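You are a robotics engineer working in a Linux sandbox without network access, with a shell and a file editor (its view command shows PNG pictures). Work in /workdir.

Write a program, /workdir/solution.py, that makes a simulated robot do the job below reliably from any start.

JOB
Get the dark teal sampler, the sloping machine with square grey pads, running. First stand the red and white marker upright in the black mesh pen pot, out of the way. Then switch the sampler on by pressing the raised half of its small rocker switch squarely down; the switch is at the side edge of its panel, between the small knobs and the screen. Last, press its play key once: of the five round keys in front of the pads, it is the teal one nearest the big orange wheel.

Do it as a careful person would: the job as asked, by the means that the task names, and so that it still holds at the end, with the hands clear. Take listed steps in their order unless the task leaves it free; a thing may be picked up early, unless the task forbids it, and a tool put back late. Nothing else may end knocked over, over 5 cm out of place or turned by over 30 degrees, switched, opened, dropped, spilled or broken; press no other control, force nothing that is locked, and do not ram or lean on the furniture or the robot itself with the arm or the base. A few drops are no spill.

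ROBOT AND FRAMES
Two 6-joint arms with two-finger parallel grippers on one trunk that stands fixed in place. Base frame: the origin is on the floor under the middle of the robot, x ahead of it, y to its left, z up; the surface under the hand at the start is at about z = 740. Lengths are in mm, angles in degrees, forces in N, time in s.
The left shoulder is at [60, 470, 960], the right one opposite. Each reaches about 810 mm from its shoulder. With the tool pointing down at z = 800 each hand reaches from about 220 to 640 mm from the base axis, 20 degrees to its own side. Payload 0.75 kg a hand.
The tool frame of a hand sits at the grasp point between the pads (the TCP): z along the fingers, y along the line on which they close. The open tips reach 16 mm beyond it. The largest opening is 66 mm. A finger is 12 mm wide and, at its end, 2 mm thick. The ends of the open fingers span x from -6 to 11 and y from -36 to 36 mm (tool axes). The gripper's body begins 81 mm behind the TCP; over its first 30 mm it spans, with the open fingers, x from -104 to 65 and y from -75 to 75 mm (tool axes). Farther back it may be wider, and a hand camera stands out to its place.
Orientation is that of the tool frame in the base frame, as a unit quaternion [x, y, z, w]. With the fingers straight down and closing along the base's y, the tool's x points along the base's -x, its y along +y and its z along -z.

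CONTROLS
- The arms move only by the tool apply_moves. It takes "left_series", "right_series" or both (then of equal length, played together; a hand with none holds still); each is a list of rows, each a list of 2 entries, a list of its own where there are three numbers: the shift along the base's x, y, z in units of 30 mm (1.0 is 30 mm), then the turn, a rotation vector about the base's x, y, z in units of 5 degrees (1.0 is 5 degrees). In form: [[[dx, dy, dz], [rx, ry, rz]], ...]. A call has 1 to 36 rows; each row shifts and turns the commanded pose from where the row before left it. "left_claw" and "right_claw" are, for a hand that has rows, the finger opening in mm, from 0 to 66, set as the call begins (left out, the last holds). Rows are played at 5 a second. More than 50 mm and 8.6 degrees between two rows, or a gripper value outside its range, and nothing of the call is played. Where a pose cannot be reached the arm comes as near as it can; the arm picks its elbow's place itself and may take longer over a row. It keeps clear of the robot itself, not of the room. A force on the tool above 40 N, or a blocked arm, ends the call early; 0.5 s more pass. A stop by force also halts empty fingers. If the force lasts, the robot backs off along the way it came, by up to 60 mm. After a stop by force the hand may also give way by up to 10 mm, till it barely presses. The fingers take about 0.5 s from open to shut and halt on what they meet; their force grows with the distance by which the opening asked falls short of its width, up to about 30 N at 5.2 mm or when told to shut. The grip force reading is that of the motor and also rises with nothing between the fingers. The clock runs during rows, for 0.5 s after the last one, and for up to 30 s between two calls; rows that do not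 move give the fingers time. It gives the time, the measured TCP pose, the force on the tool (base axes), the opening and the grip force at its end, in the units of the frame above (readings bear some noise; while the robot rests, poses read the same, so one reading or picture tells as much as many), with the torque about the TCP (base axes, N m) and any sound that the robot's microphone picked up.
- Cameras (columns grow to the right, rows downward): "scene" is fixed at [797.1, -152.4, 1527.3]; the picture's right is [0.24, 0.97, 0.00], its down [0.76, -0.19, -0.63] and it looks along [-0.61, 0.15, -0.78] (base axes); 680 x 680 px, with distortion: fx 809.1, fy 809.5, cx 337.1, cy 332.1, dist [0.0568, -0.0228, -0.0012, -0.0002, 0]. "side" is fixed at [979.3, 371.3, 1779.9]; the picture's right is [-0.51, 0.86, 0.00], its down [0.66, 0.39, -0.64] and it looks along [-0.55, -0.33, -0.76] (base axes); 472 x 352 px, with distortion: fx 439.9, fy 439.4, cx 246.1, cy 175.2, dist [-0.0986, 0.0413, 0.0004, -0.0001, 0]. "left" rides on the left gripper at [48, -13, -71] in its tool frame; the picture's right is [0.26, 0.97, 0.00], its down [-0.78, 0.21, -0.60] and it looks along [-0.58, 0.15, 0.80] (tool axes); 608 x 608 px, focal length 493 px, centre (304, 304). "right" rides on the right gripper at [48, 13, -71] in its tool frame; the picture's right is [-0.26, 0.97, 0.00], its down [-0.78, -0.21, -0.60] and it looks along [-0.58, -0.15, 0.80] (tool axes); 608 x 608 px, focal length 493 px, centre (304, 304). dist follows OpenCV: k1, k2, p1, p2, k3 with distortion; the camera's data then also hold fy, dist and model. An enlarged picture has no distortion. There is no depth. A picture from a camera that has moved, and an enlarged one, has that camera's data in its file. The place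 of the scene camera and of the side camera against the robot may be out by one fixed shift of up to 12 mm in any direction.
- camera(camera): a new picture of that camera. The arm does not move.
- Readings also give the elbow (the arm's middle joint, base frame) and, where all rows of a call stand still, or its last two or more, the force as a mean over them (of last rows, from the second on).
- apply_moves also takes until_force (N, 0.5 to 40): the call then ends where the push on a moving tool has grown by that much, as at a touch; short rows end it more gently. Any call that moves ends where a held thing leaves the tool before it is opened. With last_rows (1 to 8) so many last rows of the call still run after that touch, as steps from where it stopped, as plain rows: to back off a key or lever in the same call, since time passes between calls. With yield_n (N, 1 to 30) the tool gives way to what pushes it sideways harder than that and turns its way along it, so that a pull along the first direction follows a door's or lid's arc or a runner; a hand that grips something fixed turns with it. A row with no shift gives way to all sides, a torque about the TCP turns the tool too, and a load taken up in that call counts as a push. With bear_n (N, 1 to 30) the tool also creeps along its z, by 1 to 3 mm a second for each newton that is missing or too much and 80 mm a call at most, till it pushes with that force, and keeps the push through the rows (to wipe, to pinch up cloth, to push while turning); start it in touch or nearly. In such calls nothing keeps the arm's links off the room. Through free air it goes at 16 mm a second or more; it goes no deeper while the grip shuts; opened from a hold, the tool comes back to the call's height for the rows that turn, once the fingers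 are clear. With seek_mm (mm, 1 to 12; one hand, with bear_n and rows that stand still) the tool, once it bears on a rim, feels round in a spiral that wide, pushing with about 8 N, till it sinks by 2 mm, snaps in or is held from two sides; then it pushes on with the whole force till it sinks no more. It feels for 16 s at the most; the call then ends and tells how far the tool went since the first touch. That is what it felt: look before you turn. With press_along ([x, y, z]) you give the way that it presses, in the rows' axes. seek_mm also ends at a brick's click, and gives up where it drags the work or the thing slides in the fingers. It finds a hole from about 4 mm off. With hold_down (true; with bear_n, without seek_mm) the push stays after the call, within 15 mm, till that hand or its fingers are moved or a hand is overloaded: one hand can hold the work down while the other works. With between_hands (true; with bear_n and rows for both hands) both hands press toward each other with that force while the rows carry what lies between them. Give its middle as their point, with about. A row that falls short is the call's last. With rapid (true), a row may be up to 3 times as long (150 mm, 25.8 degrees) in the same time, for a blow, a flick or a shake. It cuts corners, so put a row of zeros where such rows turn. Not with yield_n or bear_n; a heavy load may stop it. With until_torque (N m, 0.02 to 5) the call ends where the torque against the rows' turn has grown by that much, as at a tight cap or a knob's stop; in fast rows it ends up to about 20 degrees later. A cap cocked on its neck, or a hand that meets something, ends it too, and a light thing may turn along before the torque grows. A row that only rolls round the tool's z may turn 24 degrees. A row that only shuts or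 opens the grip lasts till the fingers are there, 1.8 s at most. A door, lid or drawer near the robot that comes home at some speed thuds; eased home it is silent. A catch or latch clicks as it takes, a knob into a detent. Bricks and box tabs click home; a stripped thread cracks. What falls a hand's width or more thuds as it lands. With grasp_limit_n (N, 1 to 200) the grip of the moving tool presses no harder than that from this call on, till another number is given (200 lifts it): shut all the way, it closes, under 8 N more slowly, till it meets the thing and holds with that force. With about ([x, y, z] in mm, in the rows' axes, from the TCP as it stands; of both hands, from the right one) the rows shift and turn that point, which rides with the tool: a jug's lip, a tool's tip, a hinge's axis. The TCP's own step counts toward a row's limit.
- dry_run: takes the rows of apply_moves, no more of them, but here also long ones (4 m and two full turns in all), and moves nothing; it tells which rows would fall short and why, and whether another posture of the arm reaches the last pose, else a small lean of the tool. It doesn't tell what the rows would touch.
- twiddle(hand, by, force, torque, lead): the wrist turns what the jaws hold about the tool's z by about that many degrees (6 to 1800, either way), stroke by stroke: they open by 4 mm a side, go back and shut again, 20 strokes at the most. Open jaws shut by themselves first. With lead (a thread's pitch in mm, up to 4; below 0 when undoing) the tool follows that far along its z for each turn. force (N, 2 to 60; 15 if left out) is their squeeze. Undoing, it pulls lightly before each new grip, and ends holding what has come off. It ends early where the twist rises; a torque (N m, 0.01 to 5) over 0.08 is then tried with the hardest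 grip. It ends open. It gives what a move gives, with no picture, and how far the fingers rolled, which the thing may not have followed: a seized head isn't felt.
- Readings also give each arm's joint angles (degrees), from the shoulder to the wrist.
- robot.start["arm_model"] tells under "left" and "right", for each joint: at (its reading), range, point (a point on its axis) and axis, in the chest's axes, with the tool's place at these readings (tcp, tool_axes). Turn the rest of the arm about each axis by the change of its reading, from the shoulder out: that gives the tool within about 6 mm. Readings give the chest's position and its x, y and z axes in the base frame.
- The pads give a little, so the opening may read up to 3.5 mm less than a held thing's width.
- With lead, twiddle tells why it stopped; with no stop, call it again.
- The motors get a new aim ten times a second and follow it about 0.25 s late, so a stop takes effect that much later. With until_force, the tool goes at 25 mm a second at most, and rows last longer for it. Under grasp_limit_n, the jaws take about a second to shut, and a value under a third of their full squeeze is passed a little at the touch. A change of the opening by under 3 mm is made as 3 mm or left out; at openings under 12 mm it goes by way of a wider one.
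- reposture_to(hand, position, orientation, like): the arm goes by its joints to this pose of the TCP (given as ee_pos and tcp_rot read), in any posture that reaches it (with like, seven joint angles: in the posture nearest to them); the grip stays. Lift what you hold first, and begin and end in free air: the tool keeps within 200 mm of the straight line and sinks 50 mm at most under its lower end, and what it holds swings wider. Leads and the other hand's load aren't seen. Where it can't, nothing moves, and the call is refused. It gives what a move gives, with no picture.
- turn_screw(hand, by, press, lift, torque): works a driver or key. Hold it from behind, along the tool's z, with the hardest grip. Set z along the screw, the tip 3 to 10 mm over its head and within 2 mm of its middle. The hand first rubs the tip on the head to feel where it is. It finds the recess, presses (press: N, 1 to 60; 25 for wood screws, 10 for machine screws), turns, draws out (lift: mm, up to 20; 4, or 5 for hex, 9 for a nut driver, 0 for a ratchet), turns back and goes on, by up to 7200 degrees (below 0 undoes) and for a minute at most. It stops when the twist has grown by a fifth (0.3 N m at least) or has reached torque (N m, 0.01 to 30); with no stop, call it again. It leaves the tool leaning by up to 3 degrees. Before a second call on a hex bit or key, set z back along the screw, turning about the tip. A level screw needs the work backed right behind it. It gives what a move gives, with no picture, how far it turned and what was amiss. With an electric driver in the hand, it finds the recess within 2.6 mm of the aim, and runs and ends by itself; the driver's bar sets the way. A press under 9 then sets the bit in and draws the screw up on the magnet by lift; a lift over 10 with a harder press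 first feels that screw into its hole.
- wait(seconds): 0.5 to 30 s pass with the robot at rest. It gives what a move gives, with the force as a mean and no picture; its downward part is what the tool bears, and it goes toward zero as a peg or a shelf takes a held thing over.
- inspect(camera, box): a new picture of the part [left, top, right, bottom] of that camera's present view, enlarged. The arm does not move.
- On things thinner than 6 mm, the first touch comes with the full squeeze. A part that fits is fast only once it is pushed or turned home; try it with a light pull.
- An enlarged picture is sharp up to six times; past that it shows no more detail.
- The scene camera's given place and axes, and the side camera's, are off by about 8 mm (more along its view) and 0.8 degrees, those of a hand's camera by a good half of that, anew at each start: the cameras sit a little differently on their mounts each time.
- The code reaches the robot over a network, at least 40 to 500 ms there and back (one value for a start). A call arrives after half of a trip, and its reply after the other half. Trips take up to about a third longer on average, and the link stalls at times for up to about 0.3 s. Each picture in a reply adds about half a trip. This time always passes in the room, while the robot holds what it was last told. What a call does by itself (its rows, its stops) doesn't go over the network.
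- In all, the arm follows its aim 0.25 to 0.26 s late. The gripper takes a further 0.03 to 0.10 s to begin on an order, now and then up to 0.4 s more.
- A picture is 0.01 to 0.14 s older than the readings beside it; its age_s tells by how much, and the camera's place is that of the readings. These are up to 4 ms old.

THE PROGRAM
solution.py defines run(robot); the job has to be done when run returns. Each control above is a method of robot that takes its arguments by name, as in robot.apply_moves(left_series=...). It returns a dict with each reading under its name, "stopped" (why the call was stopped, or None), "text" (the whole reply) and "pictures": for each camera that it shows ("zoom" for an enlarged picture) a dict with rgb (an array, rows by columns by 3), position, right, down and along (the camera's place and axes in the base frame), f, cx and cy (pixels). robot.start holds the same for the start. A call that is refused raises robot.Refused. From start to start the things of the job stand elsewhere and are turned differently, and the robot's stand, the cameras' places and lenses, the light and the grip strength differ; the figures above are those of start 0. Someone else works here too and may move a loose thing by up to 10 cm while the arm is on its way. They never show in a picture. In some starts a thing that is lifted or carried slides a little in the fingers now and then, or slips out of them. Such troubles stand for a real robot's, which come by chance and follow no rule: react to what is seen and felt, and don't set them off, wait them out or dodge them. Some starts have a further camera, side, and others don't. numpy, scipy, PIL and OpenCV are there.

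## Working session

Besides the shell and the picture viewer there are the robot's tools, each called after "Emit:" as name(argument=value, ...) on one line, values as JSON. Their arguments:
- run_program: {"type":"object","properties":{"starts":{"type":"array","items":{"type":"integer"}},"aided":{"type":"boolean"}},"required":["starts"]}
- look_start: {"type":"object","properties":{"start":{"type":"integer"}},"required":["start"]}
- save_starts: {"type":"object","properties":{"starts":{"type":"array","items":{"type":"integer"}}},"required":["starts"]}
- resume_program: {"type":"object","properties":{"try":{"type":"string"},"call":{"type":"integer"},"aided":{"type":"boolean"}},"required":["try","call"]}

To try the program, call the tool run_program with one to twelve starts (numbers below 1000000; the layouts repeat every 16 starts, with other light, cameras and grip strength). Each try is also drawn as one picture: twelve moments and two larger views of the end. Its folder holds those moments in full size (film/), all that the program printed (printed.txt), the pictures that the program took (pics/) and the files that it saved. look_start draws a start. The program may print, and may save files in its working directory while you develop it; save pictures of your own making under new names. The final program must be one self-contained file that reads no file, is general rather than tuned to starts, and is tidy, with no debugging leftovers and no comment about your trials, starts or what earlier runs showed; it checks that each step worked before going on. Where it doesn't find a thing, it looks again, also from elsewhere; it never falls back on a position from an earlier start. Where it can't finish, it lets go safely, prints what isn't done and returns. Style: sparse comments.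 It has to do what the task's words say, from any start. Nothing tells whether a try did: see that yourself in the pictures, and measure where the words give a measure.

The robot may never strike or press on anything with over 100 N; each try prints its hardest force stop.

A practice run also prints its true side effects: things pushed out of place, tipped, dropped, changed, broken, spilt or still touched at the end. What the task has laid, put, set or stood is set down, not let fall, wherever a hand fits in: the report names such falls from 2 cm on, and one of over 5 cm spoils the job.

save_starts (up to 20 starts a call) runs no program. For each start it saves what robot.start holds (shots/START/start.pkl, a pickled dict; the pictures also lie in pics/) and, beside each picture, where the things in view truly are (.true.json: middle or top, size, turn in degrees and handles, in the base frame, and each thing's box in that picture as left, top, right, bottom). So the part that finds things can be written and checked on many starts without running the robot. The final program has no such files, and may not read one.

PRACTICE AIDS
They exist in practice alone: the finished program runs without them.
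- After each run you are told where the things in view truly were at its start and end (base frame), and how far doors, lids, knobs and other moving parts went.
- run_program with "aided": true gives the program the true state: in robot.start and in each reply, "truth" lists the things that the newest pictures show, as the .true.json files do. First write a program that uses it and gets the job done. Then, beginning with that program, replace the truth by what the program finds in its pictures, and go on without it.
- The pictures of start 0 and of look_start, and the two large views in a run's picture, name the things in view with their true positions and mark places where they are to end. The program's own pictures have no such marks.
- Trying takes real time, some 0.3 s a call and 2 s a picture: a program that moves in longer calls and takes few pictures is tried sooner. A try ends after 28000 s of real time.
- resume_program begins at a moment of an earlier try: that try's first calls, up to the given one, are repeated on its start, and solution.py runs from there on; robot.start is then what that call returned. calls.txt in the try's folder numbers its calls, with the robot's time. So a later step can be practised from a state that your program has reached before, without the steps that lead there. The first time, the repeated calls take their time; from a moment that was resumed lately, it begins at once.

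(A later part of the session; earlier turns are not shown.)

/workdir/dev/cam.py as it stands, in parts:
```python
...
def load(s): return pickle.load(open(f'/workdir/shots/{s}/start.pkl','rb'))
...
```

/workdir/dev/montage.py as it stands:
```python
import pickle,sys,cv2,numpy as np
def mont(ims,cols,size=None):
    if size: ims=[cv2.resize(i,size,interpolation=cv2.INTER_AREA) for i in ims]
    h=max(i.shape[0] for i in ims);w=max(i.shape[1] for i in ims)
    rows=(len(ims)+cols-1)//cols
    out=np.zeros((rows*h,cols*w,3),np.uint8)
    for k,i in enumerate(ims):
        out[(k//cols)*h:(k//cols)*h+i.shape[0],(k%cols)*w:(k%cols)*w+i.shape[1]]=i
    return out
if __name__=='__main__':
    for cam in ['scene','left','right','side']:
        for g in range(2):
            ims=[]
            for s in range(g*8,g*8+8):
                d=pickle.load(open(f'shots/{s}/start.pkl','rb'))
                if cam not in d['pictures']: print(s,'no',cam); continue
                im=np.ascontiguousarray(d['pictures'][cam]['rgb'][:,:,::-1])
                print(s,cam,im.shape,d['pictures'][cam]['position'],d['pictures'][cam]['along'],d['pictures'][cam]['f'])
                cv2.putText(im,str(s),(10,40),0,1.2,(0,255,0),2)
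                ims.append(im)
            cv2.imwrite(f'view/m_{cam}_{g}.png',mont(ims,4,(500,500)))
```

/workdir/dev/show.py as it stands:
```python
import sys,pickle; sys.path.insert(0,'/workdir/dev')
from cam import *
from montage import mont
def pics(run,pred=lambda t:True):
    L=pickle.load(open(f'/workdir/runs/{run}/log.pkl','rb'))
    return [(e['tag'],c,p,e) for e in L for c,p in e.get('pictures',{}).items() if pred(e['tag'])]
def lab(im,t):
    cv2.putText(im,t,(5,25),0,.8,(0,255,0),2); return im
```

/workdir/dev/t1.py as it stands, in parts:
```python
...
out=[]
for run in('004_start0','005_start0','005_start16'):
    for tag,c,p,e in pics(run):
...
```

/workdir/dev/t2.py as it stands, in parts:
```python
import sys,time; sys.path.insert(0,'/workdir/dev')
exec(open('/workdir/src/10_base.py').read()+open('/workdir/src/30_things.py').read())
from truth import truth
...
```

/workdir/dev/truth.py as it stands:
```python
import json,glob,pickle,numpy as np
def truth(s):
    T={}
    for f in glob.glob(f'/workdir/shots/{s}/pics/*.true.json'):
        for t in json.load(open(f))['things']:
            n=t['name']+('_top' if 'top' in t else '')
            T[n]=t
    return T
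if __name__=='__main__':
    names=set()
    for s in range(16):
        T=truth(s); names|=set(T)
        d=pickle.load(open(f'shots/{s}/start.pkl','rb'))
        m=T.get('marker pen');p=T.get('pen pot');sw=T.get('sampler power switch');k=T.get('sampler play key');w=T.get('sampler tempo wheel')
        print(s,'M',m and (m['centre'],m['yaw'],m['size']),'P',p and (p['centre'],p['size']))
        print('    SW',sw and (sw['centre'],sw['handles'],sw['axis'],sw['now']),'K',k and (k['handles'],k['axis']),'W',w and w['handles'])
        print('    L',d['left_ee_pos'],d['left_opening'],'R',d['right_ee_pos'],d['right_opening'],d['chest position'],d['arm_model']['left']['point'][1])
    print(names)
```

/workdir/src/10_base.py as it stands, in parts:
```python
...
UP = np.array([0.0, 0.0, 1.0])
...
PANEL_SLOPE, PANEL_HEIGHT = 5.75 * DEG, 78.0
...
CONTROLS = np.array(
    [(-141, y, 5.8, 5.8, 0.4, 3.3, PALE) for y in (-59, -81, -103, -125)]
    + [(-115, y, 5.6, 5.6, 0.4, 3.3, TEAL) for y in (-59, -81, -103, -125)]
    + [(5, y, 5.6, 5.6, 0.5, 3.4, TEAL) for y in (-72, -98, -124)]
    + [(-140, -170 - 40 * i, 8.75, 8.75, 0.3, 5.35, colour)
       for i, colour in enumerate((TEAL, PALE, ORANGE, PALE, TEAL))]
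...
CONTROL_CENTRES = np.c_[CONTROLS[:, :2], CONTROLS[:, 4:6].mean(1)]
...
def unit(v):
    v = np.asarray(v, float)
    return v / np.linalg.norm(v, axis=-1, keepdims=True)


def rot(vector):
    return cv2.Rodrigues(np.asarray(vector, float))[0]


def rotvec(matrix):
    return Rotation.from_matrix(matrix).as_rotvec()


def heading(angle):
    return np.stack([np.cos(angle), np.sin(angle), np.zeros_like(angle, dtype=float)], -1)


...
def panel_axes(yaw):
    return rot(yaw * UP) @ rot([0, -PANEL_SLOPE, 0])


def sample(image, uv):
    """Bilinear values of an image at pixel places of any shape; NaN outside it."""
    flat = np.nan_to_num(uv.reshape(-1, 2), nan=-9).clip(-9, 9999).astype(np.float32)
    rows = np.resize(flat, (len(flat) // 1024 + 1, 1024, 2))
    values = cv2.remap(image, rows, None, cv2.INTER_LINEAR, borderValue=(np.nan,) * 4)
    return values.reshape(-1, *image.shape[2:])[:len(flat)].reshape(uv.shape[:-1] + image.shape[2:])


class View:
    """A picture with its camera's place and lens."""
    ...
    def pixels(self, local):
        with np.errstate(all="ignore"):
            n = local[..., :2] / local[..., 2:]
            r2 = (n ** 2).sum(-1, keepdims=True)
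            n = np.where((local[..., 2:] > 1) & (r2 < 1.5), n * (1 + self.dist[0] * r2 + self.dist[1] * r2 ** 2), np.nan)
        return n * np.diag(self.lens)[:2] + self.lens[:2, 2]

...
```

View /workdir/start0/pics/000_scene.png

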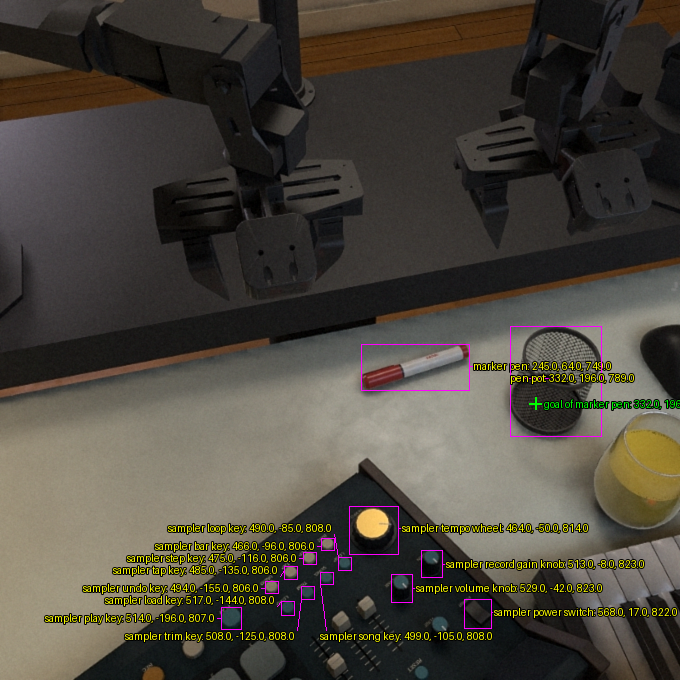

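```bash
cd /workdir; ls view; cat dev/err.py dev/err2.py dev/x3.py dev/x4.py; python3 -c "
import pickle,pprint
d=pickle.load(open('shots/0/start.pkl','rb'))
for k,v in d.items():
    if k=='pictures':
        for c,p in v.items(): print(c,{a:(b if a!='rgb' else b.shape) for a,b in p.items()})
    else: print(k,v)
"
```

```text
a.png
m_left_0.png
m_left_1.png
m_right_0.png
m_right_1.png
m_scene_0.png
m_scene_1.png
m_side_0.png
m_side_1.png
import sys,time; sys.path.insert(0,'/workdir/dev')
from show import *
from panel import *
from kin import *
from scipy.optimize import least_squares
np.set_printoptions(suppress=True,linewidth=220,precision=2)
fits=pickle.load(open('/tmp/fits.pkl','rb')); P,poses=pickle.load(open('/tmp/ba.pkl','rb'))
Rp=rv(np.array([0,0,np.radians(25)]))@rv(np.array([0,-np.radians(5.7),0])); op=np.array([568,17,820])-2*Rp[:,2]
def data(run,h):
    D=[]
    for f,(R,t) in zip(fits,poses):
        if f[0]!=run or f[2]!=h: continue
        p,e=f[3],f[4]
        Rc=Rp@R.T; pc=op-Rc@t
        Rt=Rot.from_quat(e[h+'_tcp_rot']).as_matrix(); pt=np.array(e[h+'_ee_pos'])
        Rm=Rt.T@Rw(p); pm=Rt.T@(p['position']-pt)
        D.append(dict(tag=f[1],Rc=Rc,pc=pc,Rt=Rt,pt=pt,Rm=Rm,pm=pm,q=jq(e,h),e=e,n=len(f[5][2])))
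    return D
if __name__=='__main__':
  for run,h in(('005_start0','right'),('005_start16','left')):
    K_=Kin(load(int(run.split('start')[1])),h)
    for d in data(run,h):
        R=d['Rc']@d['Rm'].T; p=d['pc']-R@d['pm']; a,B,_,_=K_.fk(d['q'])
        print('%5s'%d['tag'],np.degrees(d['q']).round().astype(int),'dp',(p-d['pt']).round(1),'dR',np.degrees(lg(R@d['Rt'].T)).round(1),'tool',np.degrees(lg(d['Rt'].T@R)).round(1),'fk',(a-d['pt']).round(1))
  print(d['Rm'],d['pm'])
from err import *
for run in('005_start0','005_start16'):
  for h in('right','left'):
    K_=Kin(load(int(run.split('start')[1])),h); D=data(run,h)
    def res(x,flex):
        r=[]
        Rq=rv(np.radians(x[12:15])); 
        for d in D:
            q=K_.ik(d['pt'],d['Rt'],d['q'])[0] if 'qq' not in d else d['qq']; d['qq']=q
            a,B,J,Pp=K_.fk(q)
            # gravity torque, gripper ~0.7 kg 110 mm behind tcp, forearm 0.6, upper arm 0.8
            tau=np.zeros(6)
            for m,c,n in((.8,a-B[:,2]*120,6),(.6,(Pp[2]+Pp[4])/2,3),(.8,(Pp[1]+Pp[2])/2,2)):
                tau[:n]+=(J[3:,:n].T*np.cross(c-Pp[:n],[0,0,-9.8e-3*m])).sum(1)
            a,B,_,_=K_.fk(q+np.radians(x[:6]+flex*np.r_[0,x[18:22],0]*tau))
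            Rc=B@rv(np.radians(x[6:9]))@d['Rm']; pc=a+B@(d['pm']+x[9:12])
            r+=[pc-(op+Rq@(d['pc']-op)+x[15:18]),np.degrees(lg(Rc@(Rq@d['Rc']).T))*4]
        return np.r_[np.concatenate(r),x[:6]/10,x[6:12]/10,x[12:15]*2,x[15:18],x[18:]/10]
    for flex in(0,1):
        s=least_squares(res,np.zeros(22),args=(flex,),loss='soft_l1'); r=s.fun[:-22].reshape(-1,6)
        print(run,h,'dq',s.x[:6],'mount',s.x[6:12],'panel',s.x[12:18],'flex',s.x[18:],'rms',np.sqrt((r**2).mean(0)))
def run(robot):
    x=X(robot)
    D=toolR([0,0,-1],[-1,0,0])
    x.go('left',[330,400,1100],D)
    x.go('right',[330,-200,1000],D)
    Rl=toolR([-.3,0,-1],[-1,0,0])
    x.go('right',[290,-200,900],Rl)
    for cl in (66,50,35,20,8,0,66):
        x.go('right',[290,-200,900],Rl,claw=cl,still=4); x.pic('right','rclaw%d'%cl)
    x.go('right',[330,-100,1000],D)
    c=np.array([350,-100,1080.])
    def shots(tag):
        for cam in('scene','side'):
            p=robot.start['pictures'][cam]; P,R=x.pose('right'); d=P-R[:,2]*70-p['position']
            z=d@p['along']; u=p['cx']+p['f']*(d@p['right'])/z; v=p['cy']+p['f']*(d@p['down'])/z; r=p['f']*150/z
            H,W=p['rgb'].shape[:2]
            x.zoom(cam,[int(max(0,u-r)),int(max(0,v-r)),int(min(W,u+r)),int(min(H,v+r))],tag)
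    sc=robot.start['pictures']['scene']['position']
    P=np.array([380,-130,1030.]); v=unit(sc-P)
    z=unit(np.array([0,0,-1.])-v*(-v[2])); 
    for k,(zz,xx) in enumerate([(z,-v),(z,np.cross(z,v)),(z,-np.cross(z,v))]):
        x.go('right',P,toolR(z,-v),claw=66); x.go('right',P,toolR(zz,xx),still=1); shots('g%d'%k)
        x.go('right',P,toolR(zz,xx),claw=0,still=3); shots('gc%d'%k)
    x.go('right',P,toolR(z,-v),claw=66)
    x.go('right',[330,-300,1050],D)
    x.go('left',[300,100,1000],D); x.go('left',[300,0,900],Rl)
    for cl in (66,50,35,20,8,0,66):
        x.go('left',[300,0,900],Rl,claw=cl,still=4); x.pic('left','lclaw%d'%cl)
    x.save()
def run(robot):
    x=X(robot)
    D=toolR([0,0,-1],[-1,0,0])
    x.go('left',[330,400,1100],D)
    K=Kin(robot.start,'right'); h='right'
    out=unit([508,487,0]); t=np.radians(36); R=toolR(out*np.sin(t)-[0,0,np.cos(t)],-out)
    x.go(h,[450,-100,1000],R,claw=0); x.go(h,[540,-10,930],R)
    print(robot.dry_run(right_series=[[[1,0,0],[0,0,0]],[[10,0,0],[0,0,0]]])['text'])
    q0,_=K.ik(*x.cmd[h],jq(x.last,h)); 
    sg=np.array([1,-1,1,1,1,1])
    for a in list(np.arange(.5,4.1,.5))+list(np.arange(3.5,-3.1,-.5))+[-3,-3,-3,0,2,0,.3,.6,.9,1.2,1.5,1.8,2.1]:
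        q=q0+np.radians(a)*sg; p,Rr,_,_=K.fk(q); x.go(h,p,Rr,tag='sw')
        qq,_=K.ik(*x.pose(h),q)
        print('%5.1f'%a,np.degrees((qq-q0)*sg).round(2),np.degrees((q-qq)).round(2))
    x.last=robot.wait(seconds=5); print(np.degrees((K.ik(*x.pose(h),q)[0]-q0)*sg).round(2))
    x.go(h,[380,-200,950],D); x.go(h,[330,-200,800],D)
    for k in range(2):
        d=x.go(h,[330,-200,720],D,step=5,until_force=8,tag='touch'); print(d['stopped'],'|',[l for l in d['text'].split('\n') if not l.startswith(('left','chest'))], x.pose(h)[0], 'truth' in d)
        d=x.go(h,x.cmd[h][0],D,tag='still'); print(x.pose(h)[0],d['right_force'])
        for i in range(3):
            d=x.go(h,x.cmd[h][0]+[0,0,10],D,tag='up'); print(x.pose(h)[0],d['right_force'])
        x.cmd[h]=(np.array([330,-200,x.pose(h)[0][2]]),D)
    d=robot.reposture_to(hand=h,position=[330,-200,900],orientation=[0,1,0,0]); print(d['clock'],d['right_ee_pos'],d['right_tcp_rot'],d['text'][:200])
    x.save()
stopped None
text clock: 0.0
left_ee_pos: [330.5, 127.1, 1044.5]
left_tcp_rot: [0.001, 1.0, 0.006, -0.005]
left_force: [-1.5, -0.2, 0.4]
left_moment: [0.03, 0.05, 0.03]
left_opening: 66.0
left_grip_force: 0.1
left_joint angles: [51.7, 15.9, 0.0, 71.8, 0.0, 93.1, 51.6]
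left_elbow: [146.0, 359.9, 1232.0]
right_ee_pos: [335.6, -112.2, 1044.7]
right_tcp_rot: [-0.001, 1.0, -0.006, -0.004]
right_force: [-0.7, 0.3, 0.2]
right_moment: [0.03, 0.02, -0.02]
right_opening: 66.0
right_grip_force: 0.2
right_joint angles: [52.4, 19.3, 0.0, 66.7, 0.0, 94.8, 52.2]
right_elbow: [155.1, -346.9, 1224.1]
chest position: [0.0, 0.1, 959.9]
chest axes: [[1.0, 0.0, 0.0], [0.0, 1.0, 0.0], [0.0, 0.0, 1.0]]
clock 0.0
left_ee_pos [330.5, 127.1, 1044.5]
left_tcp_rot [0.001, 1.0, 0.006, -0.005]
left_force [-1.5, -0.2, 0.4]
left_moment [0.03, 0.05, 0.03]
left_opening 66.0
left_grip_force 0.1
left_joint angles [51.7, 15.9, 0.0, 71.8, 0.0, 93.1, 51.6]
left_elbow [146.0, 359.9, 1232.0]
right_ee_pos [335.6, -112.2, 1044.7]
right_tcp_rot [-0.001, 1.0, -0.006, -0.004]
right_force [-0.7, 0.3, 0.2]
right_moment [0.03, 0.02, -0.02]
right_opening 66.0
right_grip_force 0.2
right_joint angles [52.4, 19.3, 0.0, 66.7, 0.0, 94.8, 52.2]
right_elbow [155.1, -346.9, 1224.1]
chest position [0.0, 0.1, 959.9]
chest axes [[1.0, 0.0, 0.0], [0.0, 1.0, 0.0], [0.0, 0.0, 1.0]]
scene {'position': array([ 797.1, -152.4, 1527.3]), 'right': array([0.2384, 0.9712, 0.    ]), 'down': array([ 0.7552, -0.1854, -0.6288]), 'along': array([-0.6107,  0.1499, -0.7776]), 'f': 809.1, 'cx': 337.1, 'cy': 332.1, 'fy': 809.5, 'dist': array([ 0.0568, -0.0228, -0.0012, -0.0002,  0.    ]), 'model': 'radial', 'age_s': 0.025, 'rgb': (680, 680, 3)}
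right {'position': array([ 288.5,  -98.9, 1116.4]), 'right': array([ 0.2537,  0.9672, -0.0132]), 'down': array([ 0.7817, -0.1969,  0.5918]), 'along': array([ 0.5697, -0.1604, -0.806 ]), 'f': 492.6, 'cx': 304.0, 'cy': 304.0, 'age_s': 0.036, 'rgb': (608, 608, 3)}
left {'position': array([ 282.8,  113.7, 1115.5]), 'right': array([-0.2544,  0.967 ,  0.0142]), 'down': array([0.7815, 0.197 , 0.592 ]), 'along': array([ 0.5696,  0.1617, -0.8059]), 'f': 492.6, 'cx': 304.0, 'cy': 304.0, 'age_s': 0.042, 'rgb': (608, 608, 3)}
side {'position': array([ 979.3,  371.3, 1779.9]), 'right': array([-0.5083,  0.8612,  0.    ]), 'down': array([ 0.6586,  0.3888, -0.6443]), 'along': array([-0.5548, -0.3275, -0.7648]), 'f': 439.9, 'cx': 246.1, 'cy': 175.2, 'fy': 439.4, 'dist': array([-0.0986,  0.0413,  0.0004, -0.0001,  0.    ]), 'model': 'radial', 'age_s': 0.033, 'rgb': (352, 472, 3)}
arm_model {'left': {'at': [51.73, 15.94, 0.0, 71.75, -0.01, 93.13, 51.63], 'range': [[-175.0, 175.0], [-104.0, 70.0], [0.0, 0.0], [2.0, 178.0], [-175.0, 175.0], [-105.0, 126.0], [-175.0, 175.0]], 'point': [[60.0, 470.0, -48.1], [60.0, 470.0, 0.0], [60.0, 470.0, 0.0], [146.5, 360.4, 272.1], [270.3, 203.5, 280.2], [332.1, 125.0, 284.2], [331.2, 126.2, 179.5]], 'axis': [[0.0, 0.0, -1.0], [0.7851, 0.6193, 0.0], [0.0, 0.0, 0.0], [0.7851, 0.6193, 0.0], [-0.6188, 0.7845, -0.0402], [0.7851, 0.6193, 0.0001], [0.0088, -0.0114, 0.9999]], 'slides': [False, False, False, False, False, False, False], 'tcp': [330.5, 127.3, 84.5], 'tool_axes': [[-1.0, 0.001, 0.008], [0.0011, 0.9999, 0.0114], [-0.008, 0.0114, -0.9999]]}, 'right': {'at': [52.4, 19.28, 0.0, 66.74, -0.01, 94.82, 52.21], 'range': [[-175.0, 175.0], [-104.0, 70.0], [0.0, 0.0], [2.0, 178.0], [-175.0, 175.0], [-105.0, 126.0], [-175.0, 175.0]], 'point': [[60.0, -470.0, -48.0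], [60.0, -470.0, 0.0], [60.0, -470.0, 0.0], [154.7, -347.0, 263.5], [276.5, -188.9, 277.4], [337.3, -109.9, 284.3], [336.4, -111.1, 179.6]], 'axis': [[0.0, 0.0, 1.0], [-0.7923, 0.6101, 0.0], [0.0, 0.0, 0.0], [-0.7923, 0.6101, 0.0], [0.6086, 0.7904, 0.0694], [-0.7923, 0.6101, -0.0002], [-0.0087, -0.0118, -0.9999]], 'slides': [False, False, False, False, False, False, False], 'tcp': [335.7, -112.2, 84.6], 'tool_axes': [[-1.0, -0.0025, 0.008], [-0.0026, 0.9999, -0.0117], [-0.0079, -0.0117, -0.9999]]}}
```

View /workdir/view/m_scene_0.png

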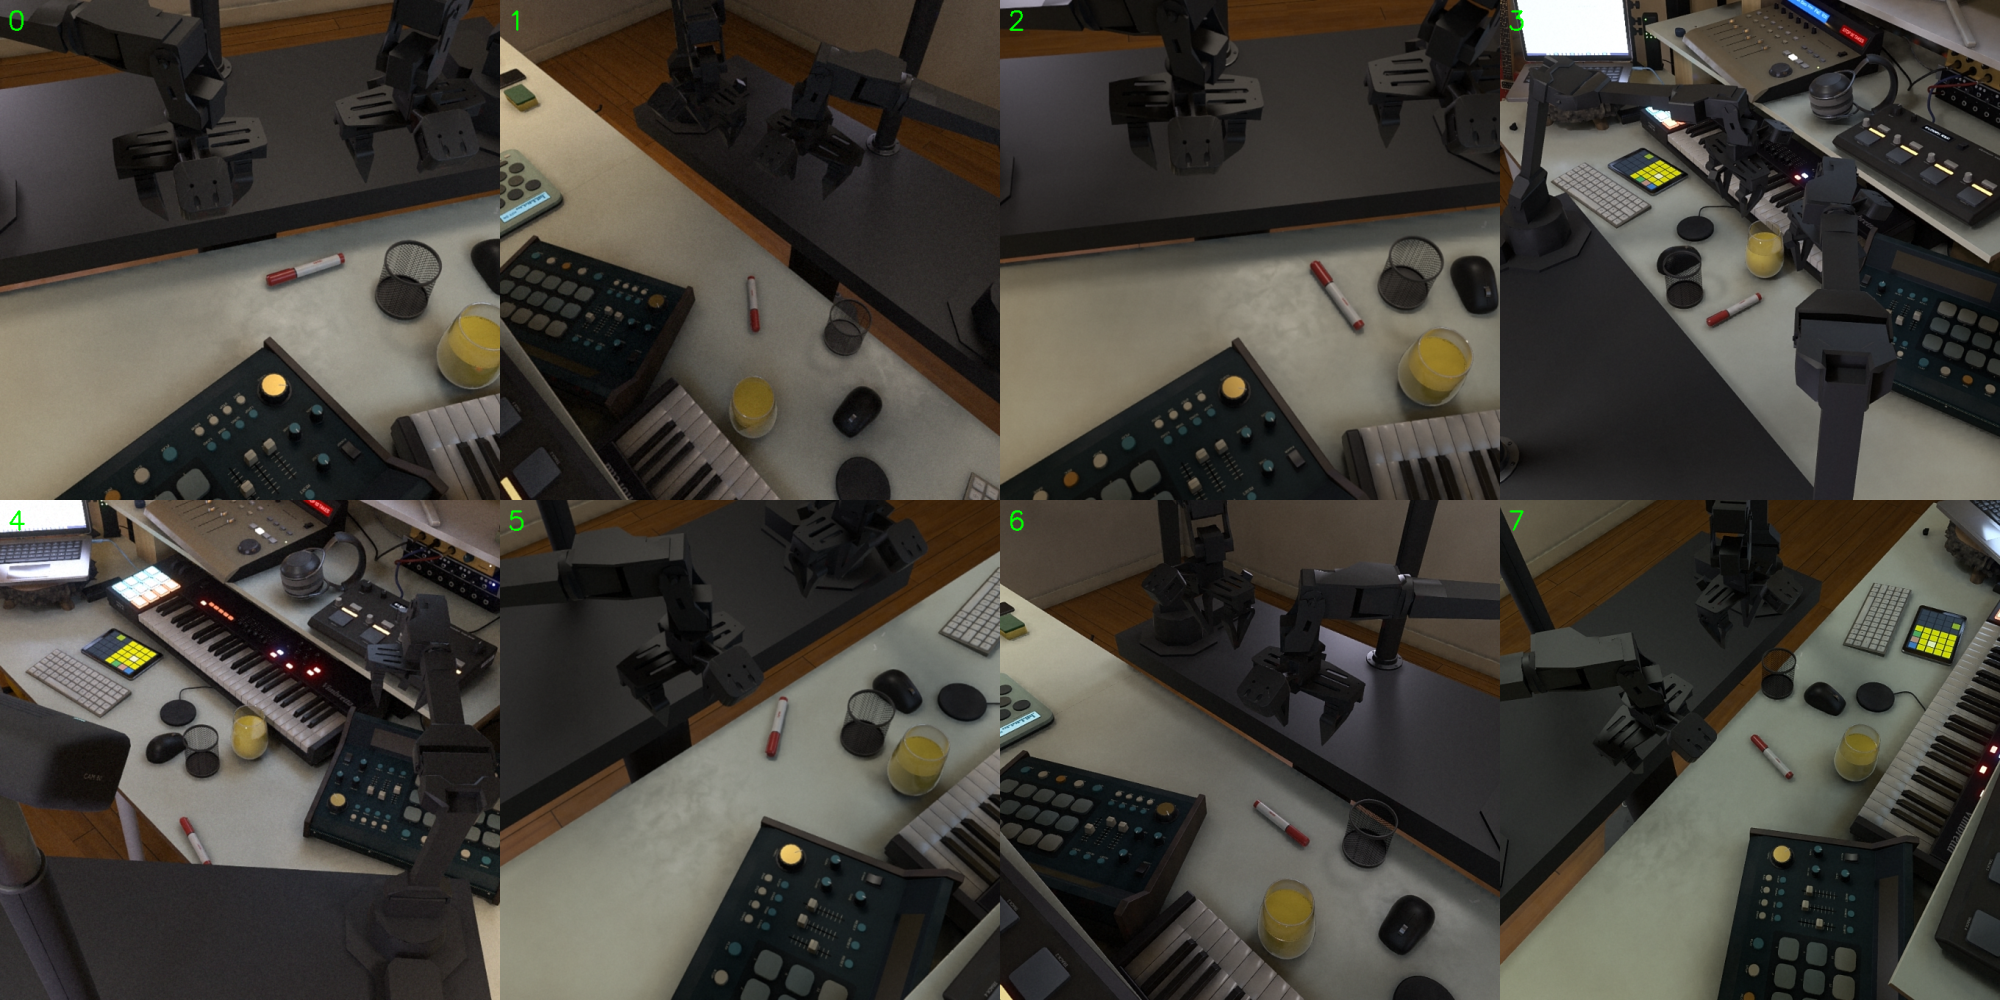

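View /workdir/view/m_right_0.png

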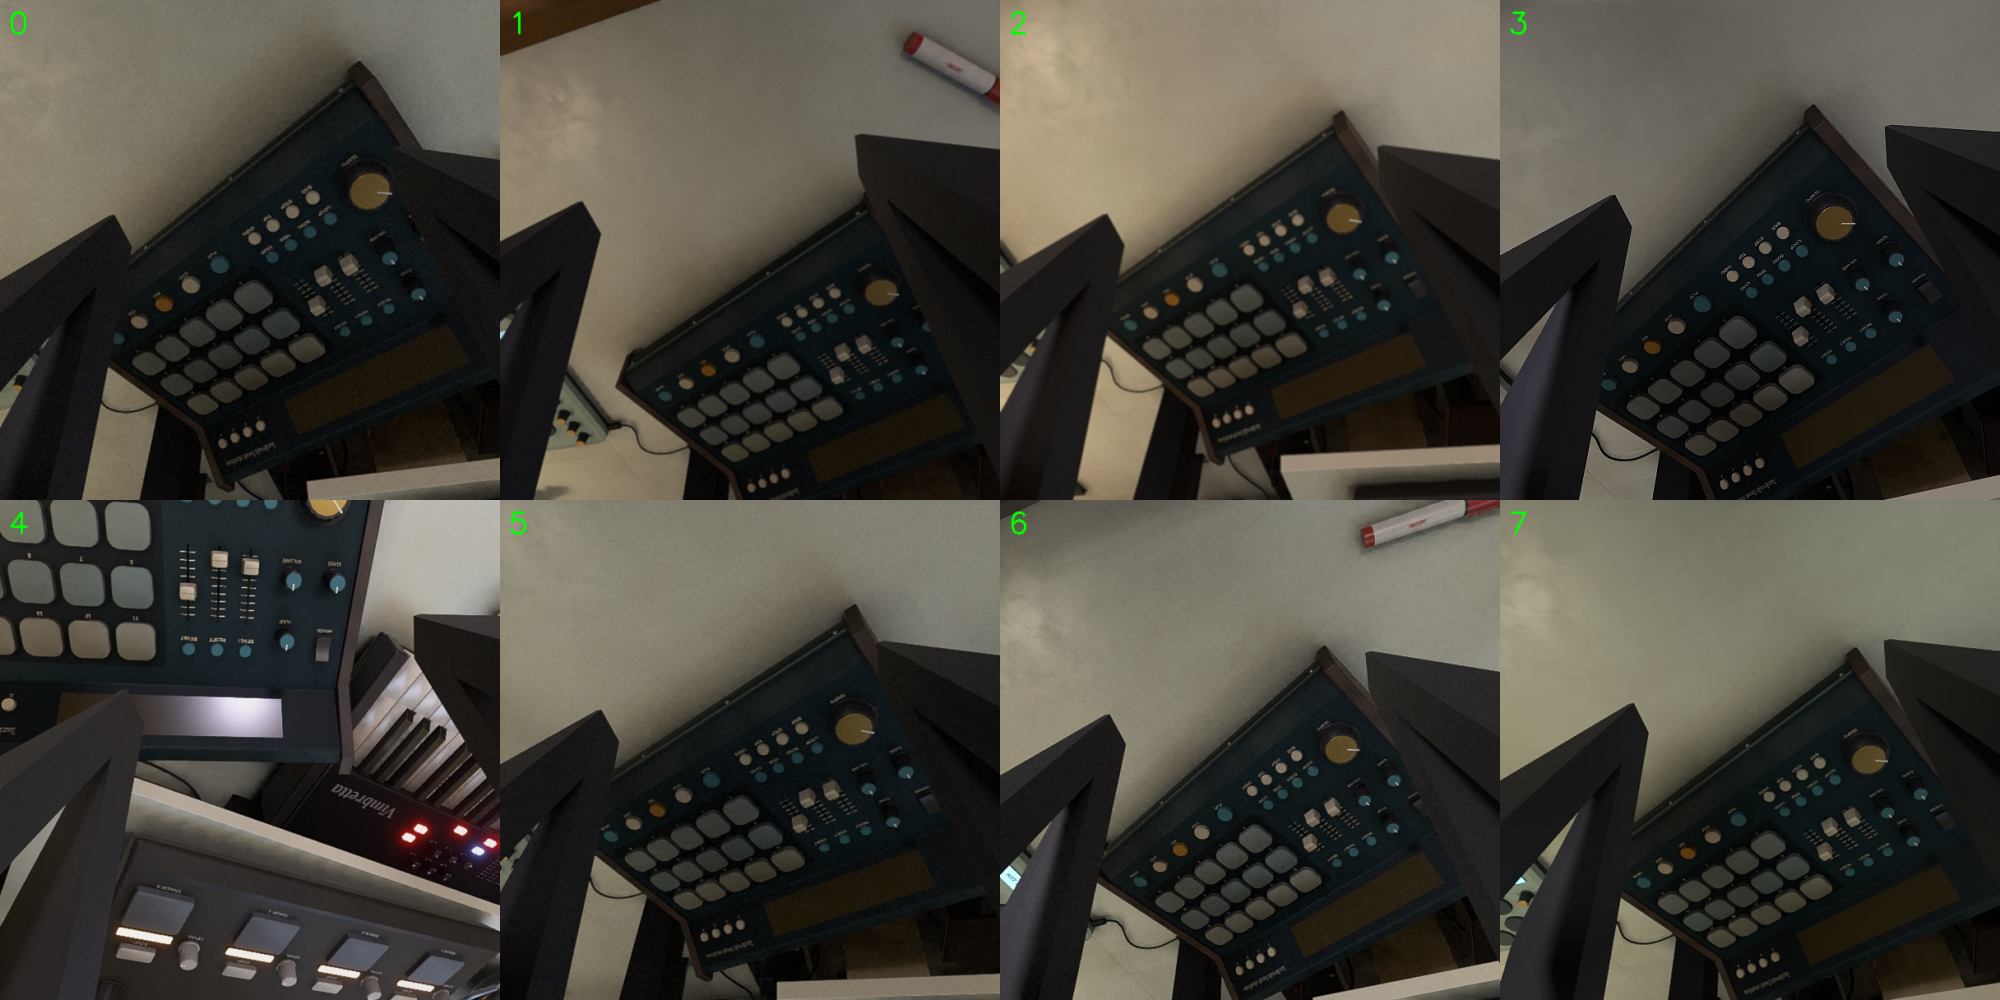

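```bash
cd /workdir; python3 - <<'E'
import sys; sys.path.insert(0,'dev')
from truth import truth
from cam import load
import numpy as np
S=list(range(32))+[36,52,68,84]
TT={}
for s in S: TT.setdefault(s%16,{}).update(truth(s))
for s in range(16):
    T=TT[s]; d=load(s)
    m=T['marker pen'];p=T['pen pot'];sw=T['sampler power switch']
    print(s,'M',m['centre'][:2],m['yaw'],'P',p['centre'][:2],'SW',sw['centre'][:2],'L',np.round(d['left_ee_pos']),'R',np.round(d['right_ee_pos']))
print([k for k in TT[0]])
import json
print(json.dumps(TT[0]['marker pen']), json.dumps(TT[0]['sampler power switch']), json.dumps(TT[0]['sampler play key']))
names=set()
for s in TT: names|=set(TT[s])
print([n for n in names if not n.startswith('sampler')])
E
```

```text
0 M [245.0, 64.0] -83.0 P [332.0, 196.0] SW [568.0, 17.0] L [ 330.  127. 1044.] R [ 336. -112. 1045.]
1 M [346.0, 64.0] 50.0 P [265.0, 255.0] SW [618.0, 17.0] L [ 268.  110. 1104.] R [ 266. -114. 1074.]
2 M [304.0, 139.0] -158.0 P [305.0, 251.0] SW [568.0, 17.0] L [ 302.  184. 1105.] R [ 282.  -70. 1097.]
3 M [333.0, 116.0] -179.0 P [272.0, 219.0] SW [568.0, -33.0] L [ 336.  111. 1044.] R [ 329. -133. 1045.]
4 M [288.0, -66.0] 31.0 P [512.0, -55.0] SW [484.0, -389.0] L [ 397.  470. 1105.] R [ 367. -448. 1109.]
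5 M [281.0, 127.0] -51.0 P [401.0, 235.0] SW [618.0, 17.0] L [ 309.  172. 1072.] R [ 341.  -96. 1045.]
6 M [303.0, 91.0] 87.0 P [238.0, 241.0] SW [568.0, 17.0] L [ 328.  134. 1045.] R [ 276.  -89. 1082.]
7 M [354.0, 106.0] 163.0 P [246.0, 290.0] SW [618.0, -33.0] L [ 272.  103. 1075.] R [ 315. -163. 1046.]
8 M [231.0, 61.0] 93.0 P [278.0, 234.0] SW [568.0, 17.0] L [ 329.  130. 1046.] R [ 322. -148. 1046.]
9 M [253.0, 185.0] -111.0 P [368.0, 230.0] SW [618.0, 67.0] L [ 342.  240. 1046.] R [ 336. -113. 1045.]
10 M [278.0, 63.0] 19.0 P [235.0, 211.0] SW [568.0, -33.0] L [ 330.  130. 1045.] R [ 327. -136. 1046.]
11 M [325.0, 118.0] -151.0 P [398.0, 262.0] SW [618.0, 17.0] L [ 264.  120. 1089.] R [ 281.  -72. 1075.]
12 M [324.0, 140.0] 63.0 P [283.0, 266.0] SW [618.0, 67.0] L [ 347.  234. 1046.] R [ 335. -115. 1045.]
13 M [351.0, 47.0] -10.0 P [411.0, 141.0] SW [618.0, -33.0] L [ 327.  137. 1045.] R [ 304. -183. 1100.]
14 M [277.0, 17.0] 55.0 P [310.0, 177.0] SW [568.0, -33.0] L [ 336.  114. 1046.] R [ 356. -219. 1046.]
15 M [360.0, 39.0] 45.0 P [317.0, 171.0] SW [618.0, -33.0] L [ 320.  152. 1045.] R [ 305. -181. 1126.]
['marker pen', 'pen pot_top', 'sampler power switch', 'sampler play key', 'sampler tempo wheel', 'pen pot', 'sampler bar key', 'sampler step key', 'sampler tap key', 'sampler loop key', 'sampler song key', 'sampler undo key', 'sampler trim key', 'sampler load key', 'sampler record gain knob', 'sampler volume knob', 'drinking glass', 'computer mouse scroll wheel', 'midi keyboard high g key', 'midi keyboard high d key', 'computer mouse', 'midi keyboard high a key', 'midi keyboard high f key', 'midi keyboard high e key']
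{"name": "marker pen", "centre": [245.0, 64.0, 749.0], "size": [135.0, 20.0, 18.0], "yaw": -83.0, "tilt": 0, "foot_top_z": [740.0, 758.0]} {"name": "sampler power switch", "centre": [568.0, 17.0, 822.0], "handles": [[567.0, 16.0, 825.0]], "moves": "turns", "axis": [-0.42, 0.91, 0.0], "pivot": [568.0, 17.0, 820.0], "now": -12.0, "shut_open": [-12.0, 12.0]} {"name": "sampler play key", "centre": [514.0, -196.0, 807.0], "handles": [[513.0, -196.0, 809.0]], "moves": "slides", "axis": [0.09, 0.04, -1.0], "now": -0.0, "shut_open": [0.0, 2.0]}
['drinking glass', 'midi keyboard high g key', 'computer mouse', 'looper track three key', 'midi keyboard high e key', 'looper track four level knob', 'pen pot_top', 'pen pot', 'midi keyboard high b key', 'looper track four key', 'midi keyboard high d key', 'looper track four stop key', 'midi keyboard high f key', 'marker pen', 'midi keyboard high a key', 'computer mouse scroll wheel']
```

```bash
cd /workdir; df -h . | tail -1; cat > src/20_panel.py <<'E'


# ---------------------------------------------------------------- the sampler's panel

def bright_blobs(view):
    """Column, row and radius of each bright, convex patch that holds over several thresholds."""
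    tone = cv2.GaussianBlur(view.tone, (0, 0), 0.8)
    found = []
    for level in np.arange(np.percentile(tone, 5), tone.max(), 0.07):
        for line in cv2.findContours((tone > level).astype(np.uint8), cv2.RETR_LIST, cv2.CHAIN_APPROX_NONE)[0]:
            if not 12 <= len(line) <= 700 or cv2.contourArea(line, True) > -14:
                continue
            m = cv2.moments(line)
            area = m["m00"]
            ellipse = 4 * np.pi * np.sqrt(max(m["mu20"] * m["mu02"] - m["mu11"] ** 2, 0)) / area
            whole = line.min() > 0 and (line[:, 0].max(0) < np.array(tone.shape[::-1]) - 1).all()
            if whole and area > 0.9 * ellipse and area > 0.88 * cv2.contourArea(cv2.convexHull(line)):
                found.append((m["m10"] / area, m["m01"] / area, np.sqrt(area / np.pi) + 0.5))
    found, blobs = np.array(found).reshape(-1, 3), []
    while len(found):
        same = (np.hypot(*(found - found[-1])[:, :2].T) < 0.6 * found[:, 2]) & (found[:, 2] < 2.2 * found[-1, 2] + 2)
        if same.sum() >= 3:
            blobs.append(np.median(found[same], 0))
        found = found[~same]
    return np.array(blobs).reshape(-1, 3)


def panel_guesses(view, blobs, height):
    """Rough poses of the panel from pairs of blobs, with the controls that each one explains."""
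    rays = view.rays(blobs[:, :2])
    steep = np.maximum(-rays[:, 2], 0.05)
    reach = (view.position[2] - height) / steep
    seen = (view.position + rays * reach[:, None]) @ [1, 1j, 0]
    radius = blobs[:, 2] * reach / view.f * (rays @ view.axes[:, 2]) ** 1.5 / np.sqrt(steep)
    size = CONTROLS[:, 2] * np.where(CONTROLS[:, 3] < CONTROLS[:, 2], 1.19, 1.08)
    alike = (np.abs(np.log(radius[:, None] / size)) < 0.33) & (steep[:, None] > 0.2)
    known = CONTROLS[:, :2] @ [1, 1j]
    i, j = np.nonzero(np.triu(np.abs(np.abs(seen[:, None] - seen) - 70) < 40))
    a, b = np.nonzero(np.abs(np.abs(known[:, None] - known) - 65) < 35)
    scale = (seen[j] - seen[i])[:, None] / (known[b] - known[a])
    m, n = np.nonzero(alike[i][:, a] & alike[j][:, b] & (np.abs(np.log(np.abs(scale))) < 0.2))
    scale, middle, place = scale[m, n], (known[a] + known[b])[n] / 2, (seen[i] + seen[j])[m] / 2
    origin = place - scale * middle
    expected = scale[:, None] * known + origin[:, None]
    gap, nearest = cKDTree(np.c_[seen.real, seen.imag]).query(np.stack([expected.real, expected.imag], -1))
    slack = 5 + 0.07 * np.abs(known - middle[:, None])
    votes = alike[nearest, np.arange(len(known))] * np.clip(1 - (gap / slack) ** 2, 0, 1)
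    order = np.argsort(-votes.sum(1))
    for _ in range(25):
        if not len(order):
            return
        h = order[0]
        order = order[(np.abs(origin[order] - origin[h]) > 15) | (np.abs(scale[order] - scale[h]) > 0.15)]
        turn = view.axes.T @ panel_axes(np.angle(scale[h]))
        spot = ([place[h].real, place[h].imag, height] - view.position) @ view.axes / abs(scale[h])
        yield turn, spot - turn @ [middle[h].real, middle[h].imag, 3], votes[h] > 0.2, nearest[h], alike


def match_panel(view, height):
    """The pose of the panel in the camera's axes that puts the most controls on blobs."""
    blobs = bright_blobs(view)
    if len(blobs) < 8:
        return None
    tree, best, most = cKDTree(blobs[:, :2]), None, 7
    for guess, shift, used, nearest, alike in panel_guesses(view, blobs, height):
        turn = guess
        for slack in (7, 5, 4, 3, 2.2):
            if used.sum() < 5:
                break
            _, spin, shift = cv2.solvePnP(CONTROL_CENTRES[used], blobs[nearest[used], :2].copy(), view.lens, view.dist,
                                          rotvec(turn).reshape(3, 1), shift.reshape(3, 1).copy(), True)
            turn, shift = rot(spin), shift.ravel()
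            local = CONTROL_CENTRES @ turn.T + shift
            gap, nearest = tree.query(np.nan_to_num(view.pixels(local), nan=-1e4))
            used = (gap * np.abs(local[:, 2]) / view.f < slack) & alike[nearest, np.arange(len(local))]
        if used.sum() > most and np.linalg.norm(rotvec(turn @ guess.T)) < 0.3:
            best, most = (turn, shift), used.sum()
    return best


def edge_steps(image, uv, normal, reach):
    """Offset and height of the steepest fall in brightness along each normal, within reach."""
    along = np.linspace(-1, 1, 41) * np.reshape(reach, (-1, 1)) + np.zeros((len(uv), 1))
    across = normal[:, None, ::-1] * [1.5, -1.5]
    fall = np.nan_to_num(sum(
        sign * sample(image, uv[:, None] + (along - 1.2 * sign)[..., None] * normal[:, None] + k * across)
        for sign in (1, -1) for k in (-1, 0, 1)) / 3)
    rows, peak = np.arange(len(uv)), fall[:, 1:-1].argmax(1) + 1
    before, top, after = (fall[rows, peak + k] for k in (-1, 0, 1))
    between = np.clip(0.5 * (before - after) / np.minimum(before - 2 * top + after, -1e-6), -1, 1)
    return along[rows, peak] + between * reach / 20, np.where((top >= before) & (top >= after), top, 0)


def fit_panel(view, turn, shift):
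    """The pose fitted to the outlines of the controls, and the middle of those that were seen."""
    ring = heading(np.arange(24) * np.pi / 12 + 0.13)
    half, corner, foot, top = CONTROLS[:, 2:6].T[..., None]
    points = CONTROL_CENTRES[:, None] + (half - corner)[..., None] * np.sign(ring) + corner[..., None] * ring
    points[..., 2] = np.where(((-turn.T @ shift - points) * ring).sum(-1) > 0, foot, top)
    points, tangents = points.reshape(-1, 3), np.tile(np.cross(UP, ring), (len(CONTROLS), 1))
    for reach in (2.5, 1.8, 1.2, 1.2):
        local = points @ turn.T + shift
        uv = view.pixels(local)
        normal = unit(view.pixels(local + 0.1 * tangents @ turn.T) - uv)[:, ::-1] * [-1, 1]
        span = np.clip(reach * view.f / np.maximum(local[:, 2], 1), 2.5, 30)
        offset, height = edge_steps(view.tone, uv, normal, span)
        good = height.reshape(len(CONTROLS), -1) > 0.12
        seen = good.mean(1) > 0.45
        if seen.sum() < 8:
            return None
        good = (good & seen[:, None]).ravel()
        edge, normal, span = (uv + offset[:, None] * normal)[good], normal[good], span[good]
        for _ in range(4):
            local = points[good] @ turn.T + shift
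            misfit = ((view.pixels(local) - edge) * normal).sum(1)
            slope = np.c_[normal, -(normal * local[:, :2]).sum(1) / local[:, 2]] * view.f / local[:, 2:]
            slope = np.c_[np.cross(local, slope), slope]
            weighted = slope.T / (1 + (misfit / (0.3 * span)) ** 2)
            step = np.nan_to_num(-np.linalg.solve(weighted @ slope + 1e-6 * np.eye(6), weighted @ misfit))
            turn, shift = rot(step[:3]) @ turn, rot(step[:3]) @ shift + step[3:]
    if not np.median(np.abs(misfit) / span) < 0.2:
        return None
    return turn, shift, CONTROL_CENTRES[seen].mean(0)


def find_panel(view, table):
    pose = match_panel(view, table + PANEL_HEIGHT - 6)
    return pose and fit_panel(view, *pose)
E
cat > dev/t3.py <<'E'
import sys,time; sys.path.insert(0,'/workdir/dev')
exec(open('/workdir/src/10_base.py').read()+open('/workdir/src/20_panel.py').read())
from truth import truth
from cam import load
from show import pics
np.set_printoptions(suppress=True,precision=0)
S=list(range(32))+[36,52,68,84]
TT={}
for s in S: TT.setdefault(s%16,{}).update(truth(s))
def one(p,s):
    v=View(p); r=find_panel(v,740)
    if not r: return '      -     '
    sw=np.array(TT[s%16]['sampler power switch']['pivot']); o=v.position+v.axes@r[1]; R=v.axes@r[0]
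    Rt=panel_axes(np.radians(-20 if s%16==4 else 25)); d=np.linalg.norm(o-sw)
    return '%4.0f mm %3.1f '%(d,np.degrees(np.linalg.norm(rotvec(R@Rt.T))))
t0=time.time()
for s in S:
    d=load(s); print(s,' | '.join(one(d['pictures'][c],s) for c in('scene','side','left','right')))
print(time.time()-t0)
for run,s in(('005_start0',0),('005_start16',0),('004_start0',0)):
    print(run,''.join(t+':'+one(p,s).replace(' ','')+' ' for t,c,p,e in pics(run) if t!='start'))
E
python3 dev/t3.py
```

```text
/dev/vda        252G  2.1G   80G   3% /
0   20 mm 0.5  |    7 mm 1.4  |       -      |    5 mm 1.3 
1   14 mm 1.2  |   15 mm 0.9  |       -      |   22 mm 3.3 
2   18 mm 1.3  |   10 mm 0.4  |       -      |   26 mm 3.6 
3   15 mm 0.3  |   12 mm 0.8  |       -      |   12 mm 7.5 
4   14 mm 0.7  |       -      |       -      |   22 mm 4.9 
5   19 mm 0.7  |   16 mm 0.9  |       -      |    8 mm 4.2 
6       -      |   12 mm 2.1  |       -      |   15 mm 6.4 
7   32 mm 0.2  |    7 mm 0.7  |       -      |   13 mm 2.9 
8   17 mm 0.8  |    8 mm 0.5  |       -      |   25 mm 3.3 
9   11 mm 0.4  |   15 mm 2.5  |       -      |   19 mm 2.2 
10       -      |   18 mm 0.5  |       -      |   13 mm 3.4 
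11   17 mm 0.3  |   16 mm 0.5  |       -      |   31 mm 4.0 
12   21 mm 0.8  |   19 mm 0.5  |       -      |   22 mm 3.5 
13       -      |   10 mm 0.9  |       -      |    6 mm 0.7 
14   25 mm 1.0  |   15 mm 0.7  |       -      |   41 mm 5.1 
15   22 mm 0.9  |   23 mm 1.0  |       -      |   20 mm 3.8 
16   17 mm 0.7  |   15 mm 0.5  |       -      |   11 mm 1.9 
17   10 mm 1.0  |    5 mm 1.1  |       -      |   20 mm 3.7 
18       -      |   27 mm 0.7  |       -      |   21 mm 4.3 
19       -      |   20 mm 0.9  |       -      |   28 mm 7.1 
20   13 mm 1.1  |    6 mm 0.7  |       -      |   26 mm 4.9 
21   19 mm 0.7  |       -      |       -      |    9 mm 4.0 
22   12 mm 0.4  |   18 mm 0.8  |       -      |   14 mm 6.8 
23   21 mm 1.4  |   10 mm 0.4  |       -      |    3 mm 2.3 
24   17 mm 0.8  |   12 mm 0.4  |       -      |   28 mm 3.7 
25   25 mm 0.6  |   21 mm 0.2  |       -      |   11 mm 1.8 
26   17 mm 0.8  |   19 mm 1.3  |       -      |    9 mm 3.5 
27   13 mm 0.7  |   17 mm 0.7  |       -      |   21 mm 3.8 
28       -      |   24 mm 0.3  |       -      |   34 mm 3.6 
29   20 mm 1.1  |   27 mm 1.0  |       -      |    7 mm 0.9 
30       -      |   16 mm 0.7  |       -      |   50 mm 5.6 
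31   21 mm 0.7  |   16 mm 0.7  |       -      |   23 mm 4.0 
36       -      |       -      |       -      |   24 mm 4.8 
52   15 mm 1.6  |   18 mm 0.2  |       -      |   24 mm 4.5 
68       -      |   16 mm 2.8  |       -      |   25 mm 5.7 
84       -      |    9 mm 0.7  |       -      |   21 mm 5.0 
20.810208797454834
005_start0 r0:2mm1.3 r1:7mm1.3 r2:8mm1.3 r3:10mm1.3 r4u:10mm1.3 r4d:10mm1.3 r4:6mm1.3 r5:1mm1.2 r6:3mm1.1 r7:4mm1.3 r8u:4mm1.2 r8d:4mm1.2 r8:1mm1.3 r9:7mm1.4 r10:4mm1.2 r11:5mm1.3 r12u:5mm1.3 r12d:5mm1.3 r12:3mm1.2 r13:2mm1.3 r14:6mm1.3 r15:7mm1.6 r16u:7mm1.5 r16d:7mm1.5 r16:6mm1.2 r17:10mm1.2 r18:7mm1.3 r19:3mm1.2 r20u:2mm1.2 r20d:3mm1.3 r20:3mm1.1 r21:8mm1.1 l0:18mm3.8 l1:15mm3.6 l2:16mm3.6 l3:15mm3.7 l4u:15mm3.7 l4d:15mm3.8 l4:17mm3.6 l5:14mm3.7 l6:10mm4.0 l7:12mm3.8 l8u:11mm3.7 l8d:12mm3.8 l8:17mm3.8 l9:11mm4.1 l10:14mm3.4 l11:16mm3.5 l12u:16mm3.5 l12d:16mm3.6 l12:14mm3.6 l13:16mm3.6 l14:16mm3.8 l15:15mm3.6 l16u:15mm3.6 l16d:15mm3.6 l16:15mm3.8 l17:11mm3.8 
005_start16 r0:7mm2.0 r1:10mm2.0 r2:12mm1.7 r3:12mm1.8 r4u:13mm1.8 r4d:13mm1.8 r4:11mm1.6 r5:8mm1.7 r6:8mm1.5 r7:9mm1.7 r8u:9mm1.6 r8d:9mm1.7 r8:9mm1.7 r9:13mm1.7 r10:7mm1.9 r11:9mm1.8 r12u:9mm1.8 r12d:9mm1.8 r12:9mm1.6 r13:9mm1.7 r14:8mm1.9 r15:10mm2.0 r16u:10mm2.0 r16d:10mm1.9 r16:9mm1.8 r17:12mm1.7 r18:11mm1.7 r19:7mm1.9 r20u:7mm2.0 r20d:8mm1.9 r20:8mm1.6 r21:10mm1.6 l0:17mm3.5 l1:20mm3.6 l2:17mm3.4 l3:11mm3.6 l4u:10mm3.6 l4d:11mm3.6 l4:13mm3.4 l5:10mm3.5 l6:8mm3.9 l7:8mm3.7 l8u:9mm3.7 l8d:8mm3.8 l8:18mm3.6 l9:8mm4.0 l10:12mm2.5 l11:9mm3.2 l12u:8mm3.2 l12d:9mm3.2 l12:23mm3.6 l13:8mm3.4 l14:12mm3.4 l15:11mm3.7 l16u:10mm3.7 l16d:11mm3.7 l16:10mm3.3 l17:12mm3.6 
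004_start0 pic:6mm1.3 zoom:- claw40:6mm1.3 claw20:6mm1.3 claw0:- s0:4mm1.1 s1:4mm1.4 s2:- s3:3mm1.3 s4:- s5:- s6:4mm1.3 s7:6mm1.2 s8:- s9:5mm1.3 s10:- 
```

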